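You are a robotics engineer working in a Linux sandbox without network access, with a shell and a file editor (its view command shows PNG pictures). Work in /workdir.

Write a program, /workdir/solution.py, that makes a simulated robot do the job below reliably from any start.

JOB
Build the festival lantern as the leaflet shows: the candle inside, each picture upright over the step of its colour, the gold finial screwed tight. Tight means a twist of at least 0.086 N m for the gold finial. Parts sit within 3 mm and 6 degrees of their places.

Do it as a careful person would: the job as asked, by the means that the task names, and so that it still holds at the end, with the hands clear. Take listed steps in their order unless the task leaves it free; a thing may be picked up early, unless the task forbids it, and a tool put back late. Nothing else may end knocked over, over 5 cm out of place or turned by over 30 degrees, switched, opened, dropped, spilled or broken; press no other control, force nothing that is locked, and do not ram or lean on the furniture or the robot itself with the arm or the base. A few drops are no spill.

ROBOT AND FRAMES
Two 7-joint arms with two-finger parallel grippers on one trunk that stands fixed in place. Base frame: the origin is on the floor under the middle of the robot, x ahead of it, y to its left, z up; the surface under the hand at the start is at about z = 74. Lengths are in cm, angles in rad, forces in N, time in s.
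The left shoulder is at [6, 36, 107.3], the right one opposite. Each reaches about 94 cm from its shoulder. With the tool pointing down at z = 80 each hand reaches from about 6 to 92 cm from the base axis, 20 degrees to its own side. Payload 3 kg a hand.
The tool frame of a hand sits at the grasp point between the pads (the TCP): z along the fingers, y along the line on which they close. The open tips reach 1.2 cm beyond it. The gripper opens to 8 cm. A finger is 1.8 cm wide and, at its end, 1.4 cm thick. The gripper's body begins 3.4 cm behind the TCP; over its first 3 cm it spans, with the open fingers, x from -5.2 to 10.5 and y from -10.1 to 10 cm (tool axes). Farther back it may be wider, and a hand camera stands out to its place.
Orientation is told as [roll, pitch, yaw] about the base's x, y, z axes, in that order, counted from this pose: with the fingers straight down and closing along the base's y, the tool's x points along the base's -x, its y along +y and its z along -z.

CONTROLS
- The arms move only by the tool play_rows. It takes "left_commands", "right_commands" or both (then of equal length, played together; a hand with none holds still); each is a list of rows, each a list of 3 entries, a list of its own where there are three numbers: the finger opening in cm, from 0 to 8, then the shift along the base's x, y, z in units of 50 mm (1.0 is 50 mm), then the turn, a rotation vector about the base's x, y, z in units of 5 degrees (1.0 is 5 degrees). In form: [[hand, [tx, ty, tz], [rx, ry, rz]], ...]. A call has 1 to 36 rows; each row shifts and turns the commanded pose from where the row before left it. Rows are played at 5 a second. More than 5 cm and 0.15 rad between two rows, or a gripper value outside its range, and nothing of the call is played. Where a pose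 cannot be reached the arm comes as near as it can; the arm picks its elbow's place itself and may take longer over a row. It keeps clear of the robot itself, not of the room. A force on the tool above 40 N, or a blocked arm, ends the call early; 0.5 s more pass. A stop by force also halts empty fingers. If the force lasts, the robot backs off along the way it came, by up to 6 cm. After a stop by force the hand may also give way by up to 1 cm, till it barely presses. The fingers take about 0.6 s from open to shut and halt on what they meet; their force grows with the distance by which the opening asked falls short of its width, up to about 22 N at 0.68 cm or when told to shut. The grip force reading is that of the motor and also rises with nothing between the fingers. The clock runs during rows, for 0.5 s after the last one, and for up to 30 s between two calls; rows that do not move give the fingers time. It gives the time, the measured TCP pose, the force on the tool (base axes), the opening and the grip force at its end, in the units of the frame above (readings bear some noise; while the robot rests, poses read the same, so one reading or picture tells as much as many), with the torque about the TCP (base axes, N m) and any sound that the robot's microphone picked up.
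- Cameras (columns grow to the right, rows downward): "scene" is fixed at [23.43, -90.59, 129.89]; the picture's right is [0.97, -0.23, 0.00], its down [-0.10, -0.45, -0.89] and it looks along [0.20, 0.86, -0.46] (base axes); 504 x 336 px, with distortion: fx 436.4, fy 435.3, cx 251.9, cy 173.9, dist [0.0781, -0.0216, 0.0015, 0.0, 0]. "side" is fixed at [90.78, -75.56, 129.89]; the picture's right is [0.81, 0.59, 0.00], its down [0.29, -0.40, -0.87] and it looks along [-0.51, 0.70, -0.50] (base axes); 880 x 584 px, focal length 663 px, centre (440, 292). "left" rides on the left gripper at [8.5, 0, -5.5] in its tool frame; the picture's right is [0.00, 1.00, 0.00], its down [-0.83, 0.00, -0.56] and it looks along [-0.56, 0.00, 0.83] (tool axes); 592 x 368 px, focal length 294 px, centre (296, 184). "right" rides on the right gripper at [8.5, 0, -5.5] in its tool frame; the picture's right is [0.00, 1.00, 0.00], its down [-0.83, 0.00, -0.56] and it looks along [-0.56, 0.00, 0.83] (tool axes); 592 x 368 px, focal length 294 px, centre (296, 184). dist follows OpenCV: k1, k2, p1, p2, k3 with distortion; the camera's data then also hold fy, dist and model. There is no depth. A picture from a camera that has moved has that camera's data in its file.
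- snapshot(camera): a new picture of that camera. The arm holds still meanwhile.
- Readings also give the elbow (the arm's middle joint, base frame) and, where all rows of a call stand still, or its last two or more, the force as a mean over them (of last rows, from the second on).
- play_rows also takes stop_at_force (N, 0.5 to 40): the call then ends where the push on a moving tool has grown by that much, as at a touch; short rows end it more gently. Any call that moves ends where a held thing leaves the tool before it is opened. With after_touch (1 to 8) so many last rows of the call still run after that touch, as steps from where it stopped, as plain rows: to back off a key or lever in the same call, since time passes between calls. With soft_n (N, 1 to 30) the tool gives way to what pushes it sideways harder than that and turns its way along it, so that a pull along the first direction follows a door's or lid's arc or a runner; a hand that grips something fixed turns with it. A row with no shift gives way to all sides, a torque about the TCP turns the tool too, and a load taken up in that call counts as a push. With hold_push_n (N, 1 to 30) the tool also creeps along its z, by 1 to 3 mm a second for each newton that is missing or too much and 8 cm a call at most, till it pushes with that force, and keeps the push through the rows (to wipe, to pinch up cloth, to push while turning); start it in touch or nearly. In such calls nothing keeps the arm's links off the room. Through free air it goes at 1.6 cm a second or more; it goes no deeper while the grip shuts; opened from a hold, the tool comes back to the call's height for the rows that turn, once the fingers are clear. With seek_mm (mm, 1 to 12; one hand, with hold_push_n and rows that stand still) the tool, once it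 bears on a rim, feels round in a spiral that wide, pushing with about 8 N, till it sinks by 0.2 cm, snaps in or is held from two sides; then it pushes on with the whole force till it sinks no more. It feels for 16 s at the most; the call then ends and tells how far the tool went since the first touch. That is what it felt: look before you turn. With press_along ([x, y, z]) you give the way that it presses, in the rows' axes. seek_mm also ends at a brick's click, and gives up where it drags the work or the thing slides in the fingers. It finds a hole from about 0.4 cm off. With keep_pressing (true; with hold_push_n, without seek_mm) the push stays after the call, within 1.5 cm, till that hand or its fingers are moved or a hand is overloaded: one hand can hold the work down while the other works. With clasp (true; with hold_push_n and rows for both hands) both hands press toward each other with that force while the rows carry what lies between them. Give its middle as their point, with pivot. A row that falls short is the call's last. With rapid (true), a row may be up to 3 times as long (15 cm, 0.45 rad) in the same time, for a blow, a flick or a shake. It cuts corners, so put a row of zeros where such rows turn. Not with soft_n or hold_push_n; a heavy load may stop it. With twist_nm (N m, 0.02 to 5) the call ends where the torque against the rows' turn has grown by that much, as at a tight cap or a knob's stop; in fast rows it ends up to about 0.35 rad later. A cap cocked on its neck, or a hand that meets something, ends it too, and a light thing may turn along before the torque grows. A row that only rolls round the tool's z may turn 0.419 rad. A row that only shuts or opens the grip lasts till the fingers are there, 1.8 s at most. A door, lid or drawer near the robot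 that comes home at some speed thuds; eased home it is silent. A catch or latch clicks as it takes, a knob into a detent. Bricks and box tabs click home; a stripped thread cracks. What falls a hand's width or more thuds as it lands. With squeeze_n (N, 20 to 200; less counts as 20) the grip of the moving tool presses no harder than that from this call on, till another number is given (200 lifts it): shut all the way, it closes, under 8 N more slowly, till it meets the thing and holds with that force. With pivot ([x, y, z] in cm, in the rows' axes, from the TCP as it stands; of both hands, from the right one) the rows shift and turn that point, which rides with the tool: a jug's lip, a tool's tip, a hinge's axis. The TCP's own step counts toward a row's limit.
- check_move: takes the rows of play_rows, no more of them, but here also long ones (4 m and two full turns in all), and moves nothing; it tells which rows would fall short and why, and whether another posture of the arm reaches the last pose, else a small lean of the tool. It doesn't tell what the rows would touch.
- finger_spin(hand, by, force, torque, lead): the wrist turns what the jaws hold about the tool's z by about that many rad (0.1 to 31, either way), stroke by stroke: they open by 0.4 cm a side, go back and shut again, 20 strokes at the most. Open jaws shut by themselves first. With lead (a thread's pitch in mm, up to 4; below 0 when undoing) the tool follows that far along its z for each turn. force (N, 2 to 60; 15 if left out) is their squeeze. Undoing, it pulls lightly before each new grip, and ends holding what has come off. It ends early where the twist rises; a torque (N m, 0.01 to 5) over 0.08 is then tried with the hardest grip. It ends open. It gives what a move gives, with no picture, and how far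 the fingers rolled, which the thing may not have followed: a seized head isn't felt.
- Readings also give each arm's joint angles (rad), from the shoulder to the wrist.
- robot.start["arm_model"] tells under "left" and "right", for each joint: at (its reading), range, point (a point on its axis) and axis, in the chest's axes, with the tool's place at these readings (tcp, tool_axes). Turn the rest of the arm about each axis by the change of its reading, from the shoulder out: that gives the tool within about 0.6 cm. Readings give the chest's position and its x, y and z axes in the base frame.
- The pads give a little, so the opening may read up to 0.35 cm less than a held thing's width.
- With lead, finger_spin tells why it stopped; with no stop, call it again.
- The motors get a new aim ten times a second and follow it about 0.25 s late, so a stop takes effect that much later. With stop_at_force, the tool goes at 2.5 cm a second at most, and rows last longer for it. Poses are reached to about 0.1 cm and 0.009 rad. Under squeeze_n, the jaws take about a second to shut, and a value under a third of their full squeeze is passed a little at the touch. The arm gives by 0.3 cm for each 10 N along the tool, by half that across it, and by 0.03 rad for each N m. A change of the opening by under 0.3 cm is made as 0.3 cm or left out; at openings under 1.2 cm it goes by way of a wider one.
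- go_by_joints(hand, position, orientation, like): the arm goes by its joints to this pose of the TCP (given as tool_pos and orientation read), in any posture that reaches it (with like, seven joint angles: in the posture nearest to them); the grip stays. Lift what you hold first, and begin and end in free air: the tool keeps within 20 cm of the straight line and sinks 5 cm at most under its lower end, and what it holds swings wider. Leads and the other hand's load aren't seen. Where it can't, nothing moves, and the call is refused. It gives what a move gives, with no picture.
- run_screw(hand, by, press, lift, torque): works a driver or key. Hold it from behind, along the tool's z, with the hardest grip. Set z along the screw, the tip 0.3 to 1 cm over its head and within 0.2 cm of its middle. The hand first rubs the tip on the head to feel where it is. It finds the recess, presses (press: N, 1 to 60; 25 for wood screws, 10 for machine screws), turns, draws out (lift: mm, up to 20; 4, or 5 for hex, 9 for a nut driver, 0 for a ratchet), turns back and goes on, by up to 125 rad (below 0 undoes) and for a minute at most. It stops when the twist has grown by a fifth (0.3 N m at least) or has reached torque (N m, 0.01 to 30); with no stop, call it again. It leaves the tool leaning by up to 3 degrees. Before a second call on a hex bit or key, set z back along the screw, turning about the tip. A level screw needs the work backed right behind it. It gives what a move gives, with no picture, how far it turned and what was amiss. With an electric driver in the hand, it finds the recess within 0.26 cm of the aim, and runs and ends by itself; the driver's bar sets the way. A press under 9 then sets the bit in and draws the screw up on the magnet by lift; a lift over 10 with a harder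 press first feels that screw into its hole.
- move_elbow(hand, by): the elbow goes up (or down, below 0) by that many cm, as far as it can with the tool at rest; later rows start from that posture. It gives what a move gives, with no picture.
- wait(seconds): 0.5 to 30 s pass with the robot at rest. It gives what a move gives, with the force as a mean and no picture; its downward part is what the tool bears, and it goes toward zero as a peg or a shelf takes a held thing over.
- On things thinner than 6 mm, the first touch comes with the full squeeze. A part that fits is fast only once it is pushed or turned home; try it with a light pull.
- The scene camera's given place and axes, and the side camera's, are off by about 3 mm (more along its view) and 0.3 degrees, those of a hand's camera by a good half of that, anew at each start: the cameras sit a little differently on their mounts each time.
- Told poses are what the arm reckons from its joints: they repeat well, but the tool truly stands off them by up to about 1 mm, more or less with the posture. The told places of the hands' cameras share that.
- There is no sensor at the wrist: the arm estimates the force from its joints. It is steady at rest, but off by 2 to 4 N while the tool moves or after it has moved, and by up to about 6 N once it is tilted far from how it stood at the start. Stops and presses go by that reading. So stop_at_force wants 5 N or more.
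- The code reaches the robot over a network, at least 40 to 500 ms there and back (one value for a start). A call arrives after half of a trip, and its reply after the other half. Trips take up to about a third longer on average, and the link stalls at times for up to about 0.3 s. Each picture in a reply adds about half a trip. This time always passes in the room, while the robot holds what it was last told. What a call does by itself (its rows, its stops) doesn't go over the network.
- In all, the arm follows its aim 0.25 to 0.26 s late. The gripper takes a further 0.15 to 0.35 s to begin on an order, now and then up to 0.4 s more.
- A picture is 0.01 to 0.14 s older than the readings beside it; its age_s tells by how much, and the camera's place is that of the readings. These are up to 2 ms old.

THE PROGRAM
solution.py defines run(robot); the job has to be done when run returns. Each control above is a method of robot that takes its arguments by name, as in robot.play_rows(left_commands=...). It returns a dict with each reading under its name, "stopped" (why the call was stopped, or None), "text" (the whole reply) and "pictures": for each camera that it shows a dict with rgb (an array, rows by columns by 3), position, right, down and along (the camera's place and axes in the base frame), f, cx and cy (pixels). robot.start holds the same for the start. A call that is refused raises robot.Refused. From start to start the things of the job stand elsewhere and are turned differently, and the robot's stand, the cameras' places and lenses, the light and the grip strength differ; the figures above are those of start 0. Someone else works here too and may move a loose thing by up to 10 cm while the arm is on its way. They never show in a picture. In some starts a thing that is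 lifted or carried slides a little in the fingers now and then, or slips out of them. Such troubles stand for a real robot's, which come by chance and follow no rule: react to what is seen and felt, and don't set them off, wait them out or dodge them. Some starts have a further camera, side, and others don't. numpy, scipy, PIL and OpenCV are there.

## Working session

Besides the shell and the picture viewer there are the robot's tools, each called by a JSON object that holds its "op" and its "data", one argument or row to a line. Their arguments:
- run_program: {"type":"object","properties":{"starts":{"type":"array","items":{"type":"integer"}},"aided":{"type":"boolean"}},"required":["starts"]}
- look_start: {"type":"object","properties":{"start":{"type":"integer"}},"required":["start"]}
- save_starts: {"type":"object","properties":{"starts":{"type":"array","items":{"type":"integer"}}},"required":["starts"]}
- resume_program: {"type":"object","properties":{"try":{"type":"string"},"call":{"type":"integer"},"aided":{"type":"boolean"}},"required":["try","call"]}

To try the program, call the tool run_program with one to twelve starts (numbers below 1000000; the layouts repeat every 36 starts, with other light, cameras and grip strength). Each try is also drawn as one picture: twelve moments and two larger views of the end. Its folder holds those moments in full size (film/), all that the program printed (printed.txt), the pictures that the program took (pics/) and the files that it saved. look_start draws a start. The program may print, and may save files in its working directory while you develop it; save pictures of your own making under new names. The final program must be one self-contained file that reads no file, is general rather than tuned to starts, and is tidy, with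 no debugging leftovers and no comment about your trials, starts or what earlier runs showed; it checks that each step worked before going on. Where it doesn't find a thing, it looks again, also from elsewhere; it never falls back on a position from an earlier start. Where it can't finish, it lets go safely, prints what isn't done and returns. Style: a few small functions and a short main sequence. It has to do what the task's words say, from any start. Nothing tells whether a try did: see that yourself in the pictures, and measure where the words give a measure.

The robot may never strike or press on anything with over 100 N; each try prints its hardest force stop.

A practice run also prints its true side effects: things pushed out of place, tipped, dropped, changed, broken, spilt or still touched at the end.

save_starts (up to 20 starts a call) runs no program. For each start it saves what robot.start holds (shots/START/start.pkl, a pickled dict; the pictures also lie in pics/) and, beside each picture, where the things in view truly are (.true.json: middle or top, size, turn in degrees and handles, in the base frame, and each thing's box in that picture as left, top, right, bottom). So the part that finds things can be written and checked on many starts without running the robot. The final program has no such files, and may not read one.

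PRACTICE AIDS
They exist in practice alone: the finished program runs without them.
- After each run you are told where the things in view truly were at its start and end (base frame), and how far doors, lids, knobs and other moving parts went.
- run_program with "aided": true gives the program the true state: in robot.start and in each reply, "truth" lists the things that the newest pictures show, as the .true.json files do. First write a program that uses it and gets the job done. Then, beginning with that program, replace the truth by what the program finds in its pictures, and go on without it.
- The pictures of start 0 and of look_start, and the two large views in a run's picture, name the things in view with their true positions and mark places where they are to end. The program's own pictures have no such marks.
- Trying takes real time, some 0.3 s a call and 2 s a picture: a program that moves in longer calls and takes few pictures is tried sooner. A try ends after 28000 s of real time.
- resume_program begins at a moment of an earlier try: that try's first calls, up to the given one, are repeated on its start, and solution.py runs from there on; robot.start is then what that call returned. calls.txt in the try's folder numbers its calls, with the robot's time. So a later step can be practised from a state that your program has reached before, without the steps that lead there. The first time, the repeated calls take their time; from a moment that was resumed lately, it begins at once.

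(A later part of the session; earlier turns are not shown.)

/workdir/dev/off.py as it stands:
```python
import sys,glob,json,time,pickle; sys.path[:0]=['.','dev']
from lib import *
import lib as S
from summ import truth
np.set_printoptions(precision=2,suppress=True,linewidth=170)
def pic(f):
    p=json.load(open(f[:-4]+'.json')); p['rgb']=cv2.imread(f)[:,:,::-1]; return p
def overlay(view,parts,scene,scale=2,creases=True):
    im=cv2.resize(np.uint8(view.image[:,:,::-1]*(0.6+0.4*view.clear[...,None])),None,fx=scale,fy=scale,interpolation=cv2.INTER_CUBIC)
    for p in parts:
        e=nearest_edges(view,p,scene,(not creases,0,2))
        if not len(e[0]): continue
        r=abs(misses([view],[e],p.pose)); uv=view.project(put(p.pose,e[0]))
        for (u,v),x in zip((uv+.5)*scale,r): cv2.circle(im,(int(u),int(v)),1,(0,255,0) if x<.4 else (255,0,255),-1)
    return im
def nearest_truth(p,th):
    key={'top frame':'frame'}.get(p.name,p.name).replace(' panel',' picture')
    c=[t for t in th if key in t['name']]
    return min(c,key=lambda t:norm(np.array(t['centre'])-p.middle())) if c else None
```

```bash
cd /workdir && grep -A40 "^contact" runs/029_start7/log.txt | cut -c1-260
```

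```text
contact [51.919  3.831 97.666] [('gold fini', [51.9, 3.7, 97.6], -67.0, 0)]
0.1 {'stopped': None, 't': 697.3, 'head pan, tilt': [0.131, 0.925], 'fingers rolled': 18.326, 'strokes': 7} [0.1, -0.08, 0.13] [0.3, -2.4, 1.8]
  -> [51.925  3.777 97.418] -1.02 [('lantern p', [51.9, 3.6, 76.4], -89.0, 0), ('top frame', [51.9, 3.7, 92.4], -90.0, 0), ('gold fini', [51.9, 3.7, 97.3], -38.0, 0)]
0.1 {'stopped': None, 't': 757.6, 'head pan, tilt': [0.131, 0.925], 'fingers rolled': 15.708, 'strokes': 6} [-0.02, 0.38, 0.06] [3.9, -1.0, 1.4]
  -> [52.03   3.8   97.219] -1.03 [('lantern p', [51.9, 3.6, 76.4], -89.0, 0), ('top frame', [52.0, 3.7, 92.4], -90.0, 0), ('gold fini', [52.0, 3.7, 97.0], 140.0, 0)]
0.1 {'stopped': 'the twist at the wrist rose to the torque asked for', 't': 791.2, 'head pan, tilt': [0.131, 0.925], 'fingers rolled': 3.648, 'strokes': 4} [0.14, -0.1, 0.05] [0.8, -1.9, -0.5]
  -> [51.962  3.721 97.265] 2.48 [('lantern p', [51.9, 3.6, 76.4], -89.0, 0), ('top frame', [52.0, 3.6, 92.4], -89.0, 0), ('gold fini', [52.0, 3.6, 97.0], -82.0, 0)]
0.1 {'stopped': 'the twist at the wrist rose to the torque asked for', 't': 803.5, 'head pan, tilt': [0.131, 0.925], 'fingers rolled': 0.035, 'strokes': 2} [-0.07, 0.08, 0.02] [0.6, -0.6, -0.1]
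  -> [51.91   3.706 97.282] 2.35 [('lantern p', [51.9, 3.6, 76.4], -89.0, 0), ('top frame', [51.9, 3.6, 92.4], -89.0, 0), ('gold fini', [51.9, 3.6, 97.0], -82.0, 0)]
0.12 {'stopped': 'the twist at the wrist rose to the torque asked for', 't': 815.4, 'head pan, tilt': [0.131, 0.925], 'fingers rolled': 0.035, 'strokes': 2} [-0.11, -0.05, 0.09] [0.5, -0.5, -0.4]
  -> [51.866  3.657 97.308] 2.21 [('lantern p', [51.9, 3.6, 76.4], -89.0, 0), ('top frame', [51.9, 3.6, 92.4], -89.0, 0), ('gold fini', [51.9, 3.6, 97.0], -82.0, 0)]
0.15 {'stopped': 'the twist at the wrist rose to the torque asked for', 't': 827.5, 'head pan, tilt': [0.131, 0.925], 'fingers rolled': 0.209, 'strokes': 2} [-0.06, -0.09, 0.07] [0.6, -0.9, 0.9]
  -> [51.866  3.694 97.317] 1.91 [('lantern p', [51.9, 3.6, 76.4], -89.0, 0), ('top frame', [51.9, 3.6, 92.4], -90.0, 0), ('gold fini', [51.9, 3.6, 97.0], -83.0, 0)]
0.2 {'stopped': 'the twist at the wrist rose to the torque asked for', 't': 839.5, 'head pan, tilt': [0.131, 0.925], 'fingers rolled': 0.035, 'strokes': 2} [0.05, 0.05, 0.09] [1.9, -1.1, 0.9]
  -> [51.868  3.699 97.325] 1.75 [('lantern p', [51.9, 3.6, 76.4], -89.0, 0), ('top frame', [51.9, 3.6, 92.4], -90.0, 0), ('gold fini', [51.9, 3.6, 97.0], -83.0, 0)]
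0.25 {'stopped': 'the twist at the wrist rose to the torque asked for', 't': 852.3, 'head pan, tilt': [0.131, 0.925], 'fingers rolled': 0.209, 'strokes': 2} [-0.02, -0.04, 0.04] [0.7, -1.0, 2.2]
  -> [51.882  3.73  97.332] 1.27 [('lantern p', [51.9, 3.6, 76.4], -89.0, 0), ('top frame', [51.9, 3.6, 92.4], -90.0, 0), ('gold fini', [51.9, 3.6, 97.0], -83.0, 0)]
0.3 {'stopped': 'the twist at the wrist rose to the torque asked for', 't': 867.7, 'head pan, tilt': [0.131, 0.925], 'fingers rolled': 1.047, 'strokes': 2} [-0.08, 0.17, 0.05] [2.3, -0.5, 0.3]
  -> [51.91   3.723 97.356] 0.65 [('lantern p', [51.9, 3.6, 76.4], -89.0, 0), ('top frame', [51.9, 3.6, 92.4], -90.0, 0), ('gold fini', [51.9, 3.6, 97.0], -83.0, 0)]
0.4 {'stopped': None, 't': 884.4, 'head pan, tilt': [0.131, 0.925], 'fingers rolled': 2.007, 'strokes': 3} [-0.07, -0.03, 0.13] [0.5, -0.4, 1.8]
  -> [51.994  3.661 97.403] -0.28 [('lantern p', [51.9, 3.6, 76.4], -89.0, 0), ('top frame', [51.9, 3.6, 92.4], -90.0, 0), ('gold fini', [51.9, 3.6, 97.0], -83.0, 0)]
```

```bash
cd /workdir && python dev/sh.py 027 4 560 395:0 401:0 404:0 395:0:r 401:0:r 406:0
```

```text
(no output)
```

View /workdir/dev/a.png

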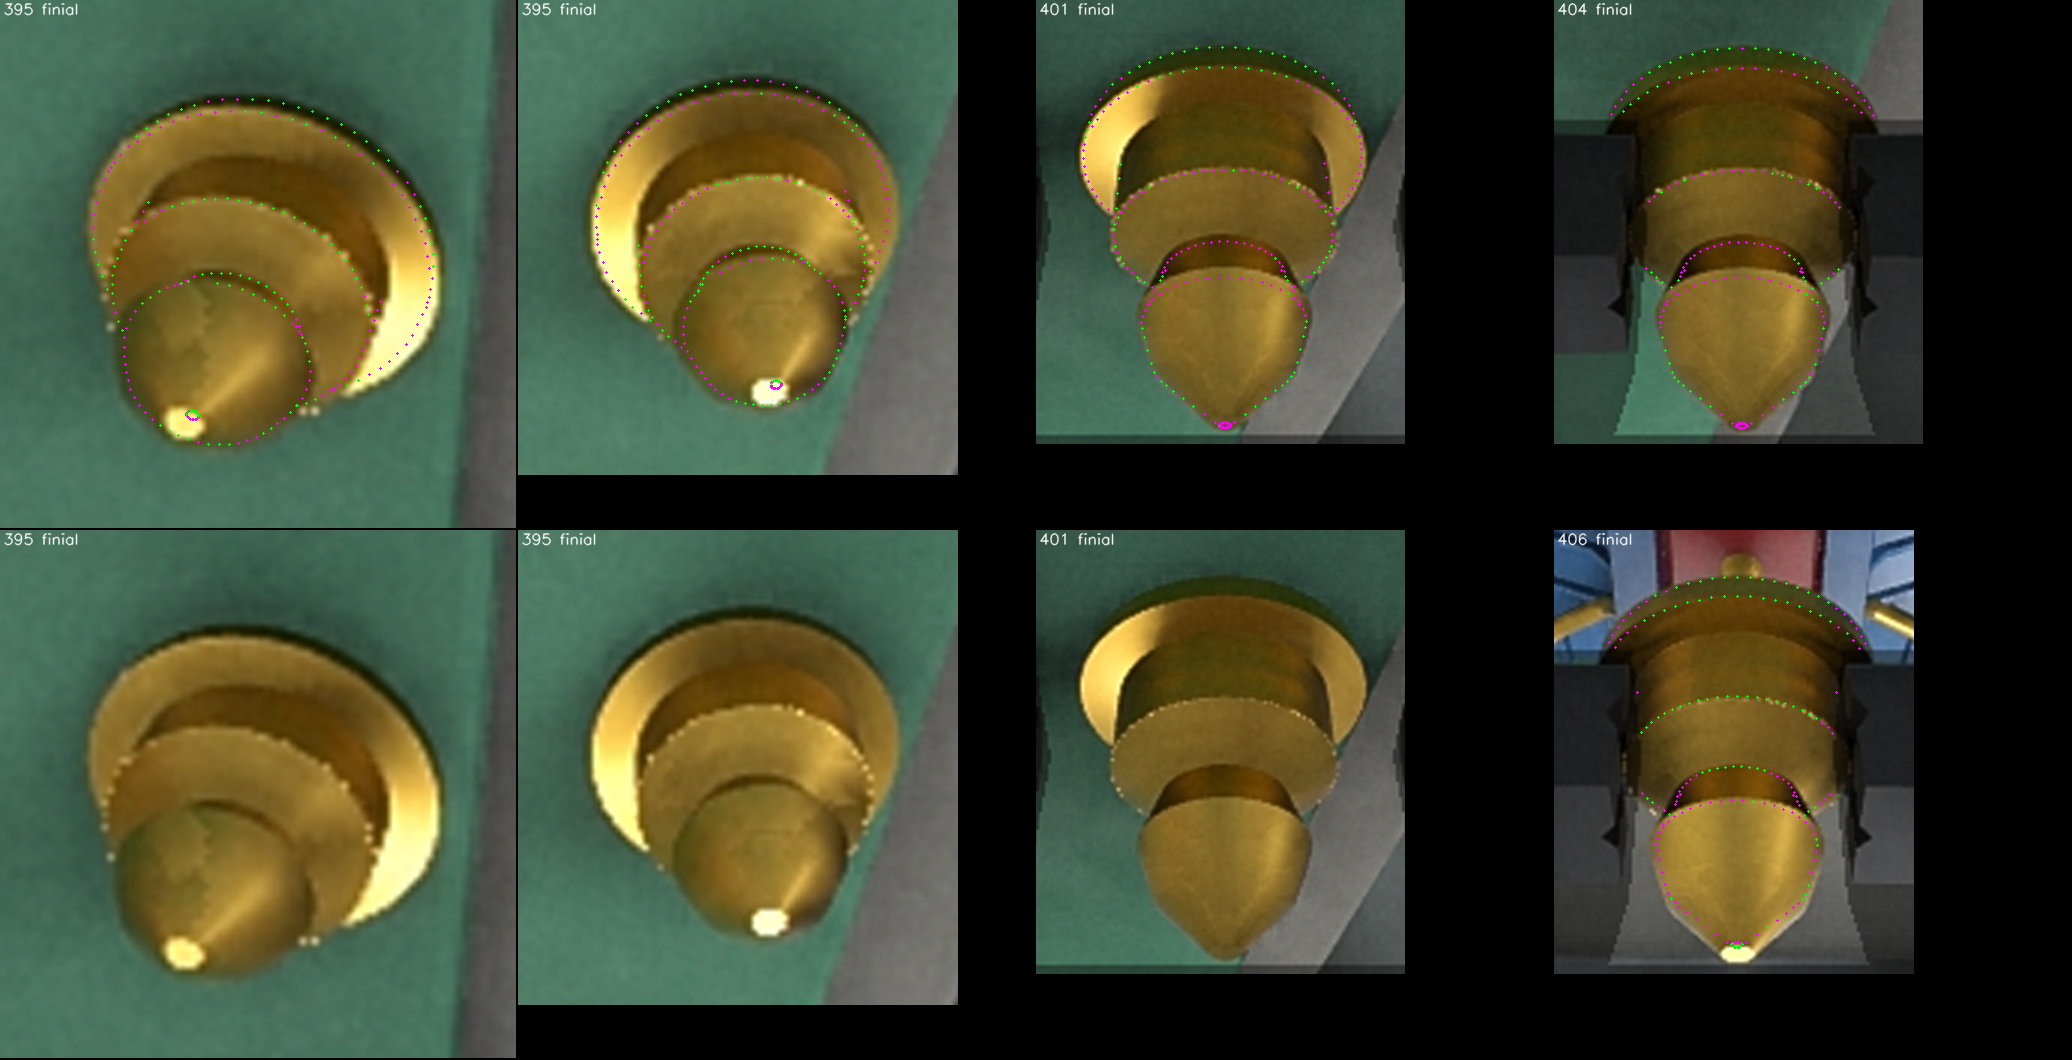

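```bash
cd /workdir && wc -l src/*.py dev/*.py && cat src/1_geometry.py
```

```text
   265 src/1_geometry.py
   273 src/2_vision.py
   113 src/3_arm.py
   333 src/4_job.py
    33 dev/base.py
    13 dev/cams.py
    82 dev/dbg.py
    59 dev/dims.py
    35 dev/dims2.py
    27 dev/dims3.py
    12 dev/ed.py
    11 dev/fake.py
     6 dev/hd.py
    13 dev/inhand.py
   984 dev/lib.py
    11 dev/m.py
    11 dev/mont.py
    19 dev/off.py
    19 dev/pancrop.py
    31 dev/sh.py
    21 dev/summ.py
    18 dev/t1.py
     8 dev/t2.py
    30 dev/t3.py
    17 dev/t4.py
    29 dev/t5.py
     9 dev/t6.py
     5 dev/t7.py
    26 dev/t_a.py
    14 dev/t_res.py
     6 dev/t_run.py
     9 dev/t_survey.py
   122 dev/vis.py
    14 dev/z.py
  2678 total
"""Builds the festival lantern with two arms, guided by the cameras on the hands.

Lengths are in cm and angles in rad. A pose is a 4 x 4 matrix; a part's own
frame has its origin under its middle and z up.
"""
from copy import copy
from dataclasses import dataclass
from functools import cache
from itertools import cycle, product

import cv2
import numpy as np
from numpy.linalg import inv, norm
from scipy.optimize import least_squares
from scipy.spatial import ConvexHull
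from scipy.spatial.transform import Rotation

TABLE, BOARD, RACK = 74.0, 75.2, 76.7  # heights of their tops
QUARTER = np.pi / 2
ROUND = 12  # so many turns are tried for a round part


class Setback(Exception):
    """A step did not work out; the job may look again and retry."""


# ---------------------------------------------------------------- geometry

def pose(shift=(0, 0, 0), turn=(0, 0, 0)):
    result = np.eye(4)
    result[:3, :3] = Rotation.from_rotvec(np.array(turn, float)).as_matrix()
    result[:3, 3] = shift
    return result


def spin(angle):
    return pose(turn=(0, 0, angle))


def pitch(angle):
    return pose(turn=(0, angle, 0))


def up(height):
    return pose((0, 0, height))


def put(frame, points):
    return np.asarray(points) @ frame[:3, :3].T + frame[:3, 3]


def turn_of(frame):
    return Rotation.from_matrix(frame[:3, :3]).as_rotvec()


def tilt_of(frame):
    return np.arccos(np.clip(frame[2, 2], -1, 1))


def lean_and_yaw(frame):
    """Splits a rotation into a turn about the vertical and a lean after it."""
    hinge = np.cross((0, 0, 1), frame[:3, 2])
    lean = hinge / (norm(hinge) + 1e-12) * tilt_of(frame)
    level = pose(turn=-lean) @ frame
    return lean, np.arctan2(level[1, 0], level[0, 0])


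def wrap(angle, period=2 * np.pi):
    return (angle + period / 2) % period - period / 2


def box(colour, xs, ys, zs):
    return [(colour, np.array(list(product(xs, ys, zs)), float))]


def lathe(colour, *profile, sides=24):
    angles = (np.arange(sides) + 0.5) * 2 * np.pi / sides
    return [(colour, np.array([(r * np.cos(a), r * np.sin(a), z)
                               for r, z in profile for a in angles]))]


def pyramid(colour, *profile):
    return lathe(colour, *[(half * np.sqrt(2), z) for half, z in profile], sides=4)


def moved(frame, solids):
    return [(colour, put(frame, corners)) for colour, corners in solids]


def around(solids, count=4):
    return sum((moved(spin(k * 2 * np.pi / count), solids) for k in range(count)), [])


def tube(colour, inner, outer, zs):
    return around(box(colour, (inner, outer), (-outer, outer), zs))


class Shape:
    """Coloured convex solids with points along the edges of the sharp ones."""

    def __init__(self, sharp, rounded=(), fewest=1):
        self.sharp, self.rounded = sharp, rounded
        self.solids = solids = [*sharp, *rounded]
        hulls = [ConvexHull(corners) for _, corners in solids]
        self.colours = np.array([colour for colour, _ in solids])
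        self.planes = [np.unique(hull.equations.round(6), axis=0) for hull in hulls]
        self.corners = np.vstack([corners for _, corners in solids])
        self.low, self.high = self.corners.min(0), self.corners.max(0)
        self.middle = (self.low + self.high) / 2
        samples = [(*sample, hull.points.mean(0), [k] * 3)
                   for k, hull in enumerate(hulls[:len(sharp)]) for sample in self.along_edges(hull, fewest)]
        samples = np.array(samples)
        samples = samples[self.on_surface(samples)].transpose(1, 0, 2)
        self.points, self.tangents, self.face_a, self.face_b, self.centres, owners = samples
        self.hues = self.colours[owners[:, 0].astype(int)]

    @staticmethod
    def along_edges(hull, fewest):
        for i, neighbours in enumerate(hull.neighbors):
            for j in neighbours[neighbours > i]:
                a, b = hull.equations[[i, j], :3]
                if a @ b < 0.9999:
                    p, q = hull.points[np.intersect1d(hull.simplices[i], hull.simplices[j])]
                    count = max(fewest, round(5 * np.sqrt(norm(q - p))))
                    for k in range(count):
                        yield p + (q - p) * (k + 0.5) / count, (q - p) / norm(q - p), a, b

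    def on_surface(self, samples):
        """Tells which edge points are not on a seam between solids of one colour."""
        points, _, a, b, _, owners = samples.transpose(1, 0, 2)
        owners = owners[:, 0].astype(int)
        free = np.ones(len(points), bool)
        for k, planes in enumerate(self.planes):
            kin = (self.colours[owners] == self.colours[k]) & (owners != k)
            for way in (a + b, a - b, b - a):
                free &= ~kin | (((points + 0.01 * way) @ planes[:, :3].T + planes[:, 3]).max(1) > 0)
        return free

    def hides(self, eye, points, hues=None):
        """Tells which points lie behind the shape, or behind solids of their own hue."""
        rays = eye - points
        lengths = norm(rays, axis=1)
        off_line = norm(np.cross(rays, eye - self.middle), axis=1) / lengths
        near = off_line < norm(self.high - self.middle)
        hidden = np.zeros(len(points), bool)
        for colour, planes in zip(self.colours, self.planes):
            k = np.flatnonzero(near if hues is None else near & (hues == colour))
            if len(k):
                rate = rays[k] @ planes[:, :3].T + 1e-12
                crossing = -(points[k] @ planes[:, :3].T + planes[:, 3] + 0.005) / rate
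                enter = np.where(rate < 0, crossing, 0).max(1).clip(0)
                leave = np.where(rate > 0, crossing, 1).min(1).clip(None, 1)
                hidden[k] |= (leave - enter) * lengths[k] > 0.01
        return hidden

    def edges_facing(self, eye, creases):
        """Gives the points on the solids' outlines, and on their creases if asked."""
        rays = (eye - self.points) / norm(eye - self.points, axis=1, keepdims=True)
        a, b = (rays * self.face_a).sum(1), (rays * self.face_b).sum(1)
        sharp = (self.face_a * self.face_b).sum(1) < 0.85
        return np.flatnonzero((a * b < 0) | ((np.minimum(a, b) > 0.1) & sharp & creases))


# ---------------------------------------------------------------- the kit

SIDES = ('yellow', 'blue', 'orange', 'purple')  # the steps, anticlockwise from the plinth's -y
FLOOR, SILL, POST_LENGTH, EAVES = 1.4, 2.4, 12.4, 14.3


def plinth_shape():
    sockets = around(moved(pose((5, 5, 0)), tube('brown', 1.065, 1.4, (FLOOR, SILL))))
    ring = around(box('gold', (2.055, 2.3), (-0.3, 0.3), (FLOOR, 1.9)), 24)
    steps = [moved(spin(k * QUARTER), box(colour, (-3.6, 3.6), (-5.6, -4.4), (FLOOR, SILL))
                   + box(colour, (-3, 3), (-7.1, -5.6), (FLOOR, 1.9)))
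             for k, colour in enumerate(SIDES)]
    return Shape(sum(steps, sockets + ring), pyramid('brown', (7.5, 0), (7.5, FLOOR)))


def post_shape():
    return Shape(pyramid('red', (0.5, 0), (0.5, POST_LENGTH))
                 + around(box('red', (0.225, 0.89), (0.225, 0.89), (0, POST_LENGTH))))


def panel_shape(colour):
    profile = ((4.15, 0), (4.4, 0.5), (4.4, 10.5))
    corners = [(side * x, y, z) for side, y, (x, z) in product((-1, 1), (-0.15, 0.15), profile)]
    return Shape([(colour, np.array(corners))], fewest=10)


def frame_shape():
    return Shape(around(box('red', (3.5, 6.5), (3.5, 6.5), (0, 0.75)))
                 + pyramid('red', (6.48, 0.8), (6.48, 1.28)) + pyramid('red', (1.08, 1.28), (1.08, 6.98))
                 + lathe('gold', (0.3, 6.98), (0.3, 8.1), sides=12),
                 around(box('gold', (6, 6.45), (-3.5, 3.5), (0, 0.75))))


def roof_shape(half, height):
    slopes = around([('blue', np.array([(x, side * x, z) for side in (-1, 1) for x, z in
                                        ((half - 0.6, 0.1), (1.75, 0.1), (1.75, height - 1.1))]))])
    return Shape(tube('blue', 1.15, half, (0, 0.35)) + tube('blue', 1.15, 1.8, (0.35, height)), slopes)


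def candle_shape():
    return Shape(lathe('cream', (1.8, 0), (1.9, 0.1), (1.9, 3.4), (1.7, 3.6))
                 + lathe('gold', (0.25, 3.6), (0.45, 4.2), (0.12, 5.35), sides=12))


def finial_shape():
    return Shape(lathe('gold', (1.65, 0), (1.65, 0.3)) + lathe('gold', (1.2, 0.3), (1.2, 1.3), (0.65, 1.75))
                 + lathe('gold', (0.62, 1.75), (0.83, 2.25), (0.7, 2.65), (0.05, 3.2)))


@dataclass(eq=False)
class Part:
    """A piece of the kit."""
    name: str
    shape: Shape
    turns: int = 1  # in how many turns about its axis it looks the same
    seat: np.ndarray = None  # its pose in the finished lantern, in the plinth's frame
    width: float = 0  # between the fingers
    grip: float = 0  # the height at which the TCP holds it
    depth: float = 0  # how far it goes down from the first contact to its seat
    slide: float = 0  # the last bit of the way, which it slides by itself
    racked: bool = False
    covers: bool = False  # in the fingers it hides its seat from the camera
    rests_on: tuple = ()
    pose: np.ndarray = None
    seated: bool = False

    def hides(self, eye, points, hues=None):
        back = inv(self.pose)
        return self.shape.hides(put(back, eye), put(back, points), hues)

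    def corners(self):
        return put(self.pose, self.shape.corners)

    def middle(self):
        return put(self.pose, self.shape.middle)


@cache
def joined(*parts):
    """Gives the shape that these parts make when they are in their seats."""
    return Shape(sum((moved(part.seat, part.shape.sharp) for part in parts), []),
                 sum((moved(part.seat, part.shape.rounded) for part in parts), []))


def make_kit():
    """Gives the plinth and the other parts in the leaflet's order."""
    plinth = Part('plinth', plinth_shape(), seat=np.eye(4))
    candle = Part('candle', candle_shape(), ROUND, up(FLOOR + 0.15), 3.8, 2.8, 0.4)
    posts = [Part('post', post_shape(), 4, spin(k * QUARTER) @ pose((5, -5, FLOOR)),
                  1.8, 11.5, 1.0, racked=True) for k in range(4)]
    panels = [Part(f'{colour} panel', panel_shape(colour), 2, spin(k * QUARTER) @ pose((0, -5, SILL)),
                   0.3, 8.6, 11.4, racked=True, rests_on=(posts[k - 1], posts[k]))
              for k, colour in enumerate(SIDES)]
    frame = Part('top frame', frame_shape(), 4, up(FLOOR + POST_LENGTH - 0.8),
                 2.2, 6.0, 0.8, covers=True, rests_on=posts)
    large = Part('large roof', roof_shape(7.8, 3.0), 4, up(EAVES),
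                 3.6, 3.1, 6.9, slide=0.45, covers=True, rests_on=[frame])
    small = Part('small roof', roof_shape(4.6, 2.8), 4, up(EAVES + 3),
                 3.6, 2.8, 3.9, covers=True, rests_on=[frame])
    finial = Part('finial', finial_shape(), ROUND, up(EAVES + 5.8), 2.4, 1.5, 1.1, rests_on=[frame])
    yellow, blue, orange, purple = panels
    return plinth, [candle, *posts, purple, orange, blue, yellow, frame, large, small, finial]
```

```bash
cd /workdir && cat src/2_vision.py
```

```text
# ---------------------------------------------------------------- seeing

DOWN = np.diag([-1.0, 1.0, -1.0, 1.0])  # the tool with its fingers straight down
MOUNT = np.array([[0, -0.8271, -0.5621, 8.5], [1, 0, 0, 0], [0, -0.5621, 0.8271, -5.5], [0, 0, 0, 1]])
COLOURS = {  # hue and its spread in degrees, range of saturation, least brightness
    'red': (3, 17, 0.37, 1, 0.08), 'orange': (28, 10, 0.45, 1, 0.2), 'gold': (45, 15, 0.42, 1, 0.12),
    'yellow': (56, 12, 0.4, 1, 0.2), 'blue': (217, 20, 0.3, 1, 0.1), 'purple': (272, 24, 0.25, 1, 0.12),
    'cream': (65, 42, 0.085, 0.4, 0.3), 'green': (152, 22, 0.25, 1, 0.1)}
BOARD_TINT = np.array([0.62, 1, 0.82])


def colour_masks(image):
    hue, saturation, value = cv2.split(cv2.cvtColor(cv2.GaussianBlur(image, (0, 0), 0.7) / 255, cv2.COLOR_RGB2HSV))
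    return {name: np.float32((abs(wrap(hue - mean, 360)) < spread) & (saturation > pale)
                             & (saturation <= rich) & (value > dark))
            for name, (mean, spread, pale, rich, dark) in COLOURS.items()}


def without_cast(image):
    """Balances the colours on the green board, where enough of it shows."""
    board = image[colour_masks(image)['green'] > 0] + 1
    if len(board) < 3000:
        return image
    return image * np.float32(np.clip(BOARD_TINT / np.median(board / board[:, 1:2], axis=0), 0.88, 1.12))


def finger_solids(gap):
    tip = box('finger', (-0.95, 0.95), (gap / 2 - 0.05, gap / 2 + 1.6), (-0.7, 1.05))[0][1]
    root = box('finger', (-1.25, 1.25), (gap / 2 + 0.6, gap / 2 + 2.9), (-3.4, -2.2))[0][1]
    return around([('finger', tip), ('finger', np.vstack([tip[tip[:, 2] < 0], root]))], 2)


class View:
    """A picture from a hand, with the camera's pose and a mask for each colour."""

    def __init__(self, picture, gap, correction):
        axes = np.column_stack([picture[key] for key in ('right', 'down', 'along')])
        self.told = pose(picture['position'], Rotation.from_matrix(axes).as_rotvec())
        self.camera = self.told @ correction
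        self.tool = self.told @ inv(MOUNT)
        self.focal = picture['f']
        self.centre = np.array([picture['cx'], picture['cy']]) - 0.5
        self.image = np.asarray(picture['rgb'], np.float32)
        self.masks = colour_masks(without_cast(self.image))
        self.clear = np.zeros(self.image.shape[:2], np.float32)
        self.clear[3:-3, 3:-3] = 1
        self.blank(self.clear, [put(self.tool, corners) for _, corners in finger_solids(gap)])

    def blank(self, mask, solids, margin=1):
        for corners in solids:
            outline = cv2.convexHull(np.int32(self.project(corners).round()))
            cv2.fillConvexPoly(mask, outline, 0)
            cv2.polylines(mask, [outline], True, 0, margin)

    def without(self, parts):
        """Gives the view with the colours of these parts rubbed out."""
        view = copy(self)
        view.masks = {hue: mask.copy() for hue, mask in self.masks.items()}
        for part in parts:
            for hue in set(part.shape.colours) & set(COLOURS):
                solids = [put(part.pose, corners) for colour, corners in part.shape.solids if colour == hue]
                for mask in {'gold': ('gold', 'yellow'), 'yellow': ('gold', 'yellow')}.get(hue, [hue]):
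                    view.blank(view.masks[mask], solids, 5)
        return view

    def project(self, points):
        return self.pixels_of(put(inv(self.camera), points))

    def pixels_of(self, local):
        return local[..., :2] / np.maximum(local[..., 2:], 0.5) * self.focal + self.centre

    def far_points(self, pixels):
        return put(self.camera, np.insert((pixels - self.centre) / self.focal, 2, 1, axis=-1) * 100)


def sample(image, pixels):
    return cv2.remap(image, np.float32(pixels), None, cv2.INTER_LINEAR, borderMode=cv2.BORDER_REPLICATE)


def visible_edges(view, part, scene, creases):
    """Gives a part's edge points that show in a view, their pixels and their outward normals."""
    shape, eye = part.shape, view.camera[:3, 3]
    index = shape.edges_facing(put(inv(part.pose), eye), creases)
    points = put(part.pose, shape.points[index])
    pixels = view.project(points)
    along = view.project(points + 0.01 * shape.tangents[index] @ part.pose[:3, :3].T) - pixels
    normals = along[:, ::-1] * (1, -1) / (norm(along, axis=1, keepdims=True) + 1e-12)
    outward = pixels - view.project(put(part.pose, shape.centres[index]))
    normals *= np.sign((normals * outward).sum(1, keepdims=True))
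    shows = sample(view.clear, pixels[None])[0] > 0.99
    if part.racked and tilt_of(part.pose) < 0.3:
        shows &= points[:, 2] > RACK
    for thing in {part, *scene}:
        shows[shows] = ~thing.hides(eye, points[shows])
        if not creases:
            beside = view.far_points(pixels[shows] + 2.5 * normals[shows])
            shows[shows] = ~thing.hides(eye, beside, shape.hues[index[shows]])
    if not creases:
        shows &= np.isin(shape.hues[index], list(COLOURS))
    return index[shows], pixels[shows], normals[shows]


def nearest_edges(view, part, scene, stage):
    """Looks across each edge for where the part's colour ends, or else for a step in the picture.

    Gives the edge points, their normals, and the places found along these (NaN for none),
    both scaled so that a miss of 1 is the stage's whole reach.
    """
    by_colour, width, reach = stage
    reach = max(reach, min(30, width * view.focal / norm(part.middle() - view.camera[:3, 3])))
    index, pixels, normals = visible_edges(view, part, scene, not by_colour)
    if not len(index):
        return np.zeros((0, 3)), normals, np.zeros(0)
    steps = np.arange(-reach - 1.5, reach + 1.6, 0.5)
    lines = pixels[:, None] + steps[:, None] * normals[:, None]
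    if by_colour:
        hues = part.shape.hues[index]
        profile = sum(sample(view.masks[hue], lines) * (hues == hue)[:, None] for hue in set(hues))
        slope, least = profile[:, :-3] - profile[:, 3:], 0.5
    else:
        along = normals[:, None, ::-1] * (1, -1)
        profile = sum(sample(view.image, lines + k * along) for k in (-1.2, 0, 1.2)) / 3
        slope, least = norm(profile[:, 3:] - profile[:, :-3], axis=2), 8
    before, at, after = slope[:, :-2], slope[:, 1:-1], slope[:, 2:]
    peaks = (at >= before) & (at > after) & (at > least) & (at > 0.25 * at.max(1, keepdims=True))
    peaks &= sample(view.clear, lines)[:, 2:-3] > 0.99
    offsets = steps[1:-4] + 0.75 + 0.25 * (before - after) / np.minimum(before - 2 * at + after, -1e-6)
    offsets = np.where(peaks, offsets, np.inf)
    best = offsets[np.arange(len(index)), abs(offsets).argmin(1)]
    places = np.where(np.isfinite(best), best + (pixels * normals).sum(1), np.nan)
    return part.shape.points[index], normals / reach, places / reach


def misses(views, edges, frame, swell=0):
    """Gives how far each edge point is off if its part stands at frame and shows swell pixels too wide."""
    return np.concatenate([(view.project(put(frame, points)) * normals).sum(1) + swell * norm(normals, axis=1) - places
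                           for view, (points, normals, places) in zip(views, edges)])


def settle(errors_of, change):
    """Finds the change, in units of its spread, that best removes the errors, outliers aside."""
    def residuals(change):
        errors = 4 * errors_of(change)
        errors = errors[np.isfinite(errors)]
        return np.r_[np.sign(errors) * np.sqrt(np.log1p(errors ** 2) * min(1, 100 / (len(errors) + 1))), change]

    return least_squares(residuals, change, method='lm', ftol=1e-4).x


OUTLINE = ((True, 0.9, 8), (True, 0.5, 5), (True, 0.25, 3.5))  # by colour, reach in cm, least reach in pixels
CREASES = ((False, 0.9, 8), (False, 0.4, 5))
DETAIL = ((False, 0, 4), (False, 0, 2.5), (False, 0, 1.5))


def fit(part, views, scene, spread, stages=OUTLINE + DETAIL, expected=None, pivot=None):
    """Moves a part onto its edges in the views.

    spread tells how far it may be from its expected pose, along its axes and turned about the pivot.
    """
    expected = part.pose if expected is None else expected
    about = expected @ (pose(part.shape.middle) if pivot is None else pivot)
    local, change = inv(about) @ expected, np.zeros(7)

    def placed(change):
        return about @ pose(*(change[:6] * spread).reshape(2, 3)) @ local

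    for stage in stages:
        edges = [nearest_edges(view, part, scene, stage) for view in views]
        change = settle(lambda change: misses(views, edges, placed(change), 0.3 * change[6]), change)
        part.pose = placed(change)


def outline_match(part, views, scene, stage=(True, 0.16, 3)):
    """Gives the share of the part's outline that shows where it should, and how long that outline is."""
    edges = [nearest_edges(view, part, scene, stage) for view in views]
    errors = misses(views, edges, part.pose)
    return (abs(errors) < 0.75).sum() / (len(errors) + 5), len(errors)


def find_correction(view, gap):
    """Works out from the outer edges of the dark finger pads how the camera truly sits on its hand."""
    grey = np.log(cv2.GaussianBlur(view.image.mean(2), (0, 0), 0.7) + 5)
    edge = np.vstack([np.linspace((0.84, 0.935, -0.39), (0.84, 0.935, 0.73), 12),
                      np.linspace((0.63, 0.825, -0.56), (-0.69, 0.825, -0.56), 12)]) + (0, gap / 2, 0)
    points = put(inv(MOUNT), np.vstack([edge, edge * (1, -1, 1)]))
    outward, best = np.sign(points[:, :1]) * (1.2, 0), np.zeros(3)
    for step in (0.045, 0.006):
        shifts = best + step * np.mgrid[-15:16, -15:16, -15:16].reshape(3, -1).T
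        pixels = view.pixels_of(points - shifts[:, None])
        best = shifts[(sample(grey, pixels + outward) - sample(grey, pixels - outward)).sum(1).argmax()]
    return pose(best)


def probes(shape, count=40):
    """Gives points just inside a shape and points beside it, their hues, and +1 or -1 for which."""
    random = np.random.default_rng(0)
    index = random.choice(np.flatnonzero(np.isin(shape.hues, list(COLOURS))), count)
    inside = shape.points[index] + np.clip(0.5 * (shape.centres - shape.points)[index], -0.4, 0.4)
    ways = random.normal(size=(count, 2))
    beside = np.c_[ways / abs(ways / (shape.high[:2] + 0.9)).max(1, keepdims=True), inside[:, 2]]
    return np.stack([inside, beside], 1).reshape(-1, 3), shape.hues[index].repeat(2), np.tile([1, -1], count)


def colour_match(views, places, points, hues, signs):
    """Tells for each place how well the probes' colours show if the probes are shifted there."""
    total, seen = 0, 1 + len(points) / 4
    for view in views:
        pixels = view.project(places[:, None] + points)
        clear = sample(view.clear, pixels)
        seen = seen + clear.sum(1) / 2
        for hue in set(hues):
            k = hues == hue
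            total = total + (sample(view.masks[hue], pixels[:, k]) * clear[:, k]) @ signs[k]
    return total / seen


def likely_poses(part, views, stances, places, count):
    """Gives the few distinct poses at which the part's colours show best."""
    points, hues, signs = probes(part.shape)
    ranked = []
    for stance in stances:
        turned = put(stance, points)
        rough = colour_match(views, places, turned[:12], hues[:12], signs[:12])
        short_list = places[np.argsort(-rough)[:400]]
        scores = colour_match(views, short_list, turned, hues, signs)
        ranked += [(scores[k], pose(short_list[k]) @ stance) for k in np.argsort(-scores)[:30]]
    poses = []
    for _, frame in sorted(ranked, key=lambda entry: -entry[0]):
        if len(poses) < count and all(norm((frame - other)[:3]) > 1.2 for other in poses):
            poses.append(frame)
    return poses


def stances_of(part):
    """Gives the ways in which a loose part may stand, lean on the board's edge or lie."""
    def turned(stance, count, whole=2 * np.pi):
        return [spin(k * whole / count) @ stance for k in range(count)]

    def resting(angle, floor):
        stance = pitch(angle) @ pose(-part.shape.middle)
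        return up(floor - put(stance, part.shape.corners)[:, 2].min()) @ stance

    if part.turns == ROUND:
        lying = 1.94 if part.name == 'finial' else QUARTER
        return [up(BOARD), up(TABLE), *turned(resting(0.45, TABLE), 8),
                *turned(resting(lying, BOARD), 12), *turned(resting(lying, TABLE), 12)]
    return turned(up(BOARD), 24 // part.turns, 2 * np.pi / part.turns)


def spread_of(part, slack):
    """Gives how far a loose part may be off a guess that is good to about slack."""
    wobble = {'candle': 0.2, 'finial': 0.2, 'small roof': 0.1}.get(part.name, 0.004)
    return np.array([slack, slack, 0.06 + 3 * wobble, wobble, wobble, 0.2])


def search(part, views, scene, near=None):
    """Finds a part near a point, or anywhere on the table, and gives how well it matches (0 to 2)."""
    step = 1.0 if part.shape.high[:2].min() > 2 else 0.5
    places = np.mgrid[16:88:step, -52:54:step, :1].reshape(3, -1).T
    if near is not None:
        places = places[norm((places - near)[:, :2], axis=1) < 12]
    rest = [view.without(other for other in scene if other is not part) for view in views]
    points, hues, signs = probes(part.shape)
    results, known = [], [] if part.pose is None else [part.pose]
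    for part.pose in known + likely_poses(part, rest, stances_of(part), places, 6):
        fit(part, rest, scene, spread_of(part, 1), OUTLINE + OUTLINE[-1:])
        colours = colour_match(rest, np.zeros((1, 3)), put(part.pose, points), hues, signs)[0]
        results.append((outline_match(part, rest, scene)[0] + colours, part.pose))
    score, part.pose = max(results, key=lambda result: result[0])
    fit(part, views, scene, spread_of(part, 0.2), DETAIL)
    return score
```

```bash
cd /workdir && cat src/3_arm.py
```

```text
# ---------------------------------------------------------------- moving

class Arm:
    """One arm with its gripper and camera."""

    def __init__(self, robot, side):
        self.robot, self.side, self.readings = robot, side, robot.start
        self.sign = 1 if side == 'left' else -1
        self.shoulder = np.add(robot.start['chest position'], robot.start['arm_model'][side]['point'][1])
        self.opening = 8.0
        self.correction = np.eye(4)  # from the camera's told pose to its true one
        self.load = self.source = None  # the part in the fingers, and where it was taken
        self.grasp = self.hold = None  # the tool's pose in its frame as meant, and its pose in the tool's as seen

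    def read(self, name):
        return np.array(self.readings[f'{self.side}_{name}'])

    def tool(self):
        turn = Rotation.from_euler('xyz', self.read('orientation')).as_rotvec()
        return pose(self.read('tool_pos'), turn) @ DOWN

    def coordinates(self, tool):
        """Gives position, lean and yaw, the yaw unwound as the wrist can take it."""
        lean, yaw = lean_and_yaw(tool @ DOWN)
        easy = self.easy_yaw(tool[:3, 3])
        return np.r_[tool[:3, 3], lean, easy + wrap(yaw - easy)]

    def easy_yaw(self, point):
        x, y, _ = point - self.shoulder
        return np.arctan2(y, x) - self.sign * np.pi / 4

    def waypoints(self, path, step, turn_step=0.12):
        frames = [path[0]]
        for a, b in zip(map(self.coordinates, path), map(self.coordinates, path[1:])):
            turn = norm(b[3:6] - a[3:6]) + abs(b[6] - a[6])
            count = int(np.ceil(max(norm(b[:3] - a[:3]) / step, turn / turn_step, 1e-6)))
            frames += [pose(c[:3], c[3:6]) @ spin(c[6]) @ DOWN for c in np.linspace(a, b, count + 1)[1:]]
        return frames

    def rows(self, path, *steps):
        frames = self.waypoints(path, *steps)
        return [[self.opening, list((b - a)[:3, 3] / 5), list(np.degrees(turn_of(b @ inv(a))) / 5)]
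                for a, b in zip(frames, frames[1:])]

    def strain(self, tool):
        """Rates how awkward a pose is for the arm; above about 15 it is hardly in reach."""
        reach = tool[:3, 3] - 20.7 * tool[:3, 2] - self.shoulder
        along = reach @ tool[:3, 2]
        stretch = np.hypot(norm(reach - along * tool[:3, 2]) - 8.8, along)
        twist = self.coordinates(tool)[6] - self.easy_yaw(tool[:3, 3])
        return ((max(stretch - 62, 0) / 2.2) ** 2 + (max(28 - stretch, 0) / 3) ** 2 + (twist / 1.5) ** 4
                + (tilt_of(tool @ DOWN) / 0.4) ** 2 + (max(-self.sign * tool[1, 3] - 8, 0) / 8) ** 2)

    def outline(self):
        """Gives balls (x, y, z, radius) that fill the arm, from its foot to its hand."""
        tool = self.tool()
        joints = [self.shoulder * (1, 1, 0) + (0, 0, TABLE), self.shoulder, self.read('elbow'),
                  put(tool, (0, 0, -24)), put(tool, (0, 0, -7))]
        return np.insert(np.vstack([np.linspace(a, b, 9) for a, b in zip(joints, joints[1:])]), 3, 9, axis=1)

    def play(self, rows, **options):
        """Plays the rows and tells whether they ran to their end."""
        for k in range(0, len(rows), 36):
            self.readings = self.robot.play_rows(**{f'{self.side}_commands': rows[k:k + 36]}, **options)
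            if self.load and self.read('finger_gap') < max(self.load.width - 0.6, 0.1):
                part, self.load = self.load, None
                raise Setback(f'the {part.name} left the fingers')
            if self.readings['stopped']:
                return False
        return True

    def move(self, *path, step=4.0, start=None, **options):
        return self.play(self.rows([self.tool() if start is None else start, *path], step), **options)

    def can_follow(self, *path):
        rows = self.rows([self.tool(), *path], 30, 0.7)
        return 'short' not in self.robot.check_move(**{f'{self.side}_commands': rows})['text']

    def grip(self, opening):
        self.opening = opening
        self.play([[opening, [0, 0, 0], [0, 0, 0]]] * 2)

    def look(self):
        picture = self.robot.snapshot(camera=self.side)['pictures'][self.side]
        return View(picture, float(self.read('finger_gap')), self.correction)

    def calibrate(self):
        self.correction = find_correction(self.look(), float(self.read('finger_gap')))


def camera_at(point, yaw, slant):
    """Gives the tool pose that puts the camera at point, its view slant off the vertical."""
    tool = spin(yaw) @ pitch(np.arcsin(-MOUNT[0, 2]) - slant) @ DOWN
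    return pose(point - tool[:3, :3] @ MOUNT[:3, 3]) @ tool


def hand_boxes(opening):
    """Gives boxes (lowest and highest corner) that hold the hand, in the tool's frame."""
    half = opening / 2
    return np.array([[(-1, half, -1), (1, half + 1.45, 1.2)], [(-1, -half - 1.45, -1), (1, -half, 1.2)],
                     [(-1.2, half, -3.4), (1.2, half + 2.7, -1)], [(-1.2, -half - 2.7, -3.4), (1.2, -half, -1)],
                     [(-3.1, -10.2, -12), (3.1, 10.2, -3.4)], [(-5.2, -1.8, -12), (10.5, 1.8, -3.5)],
                     [(-7, -7, -32), (7, 7, -12)]])


def clearance(tool, boxes, balls):
    """Gives the least distance from boxes that ride on the tool to the balls and the board."""
    local = put(inv(tool), balls[:, :3])[:, None]
    gaps = norm(np.maximum(np.maximum(boxes[:, 0] - local, local - boxes[:, 1]), 0), axis=2) - balls[:, 3:]
    floors = tool[2, 3] + (boxes * tool[2, :3]).min(1).sum(1) - BOARD
    return min(gaps.min(), floors[2:].min(), floors[:2].min() + BOARD - TABLE + 0.3)
```

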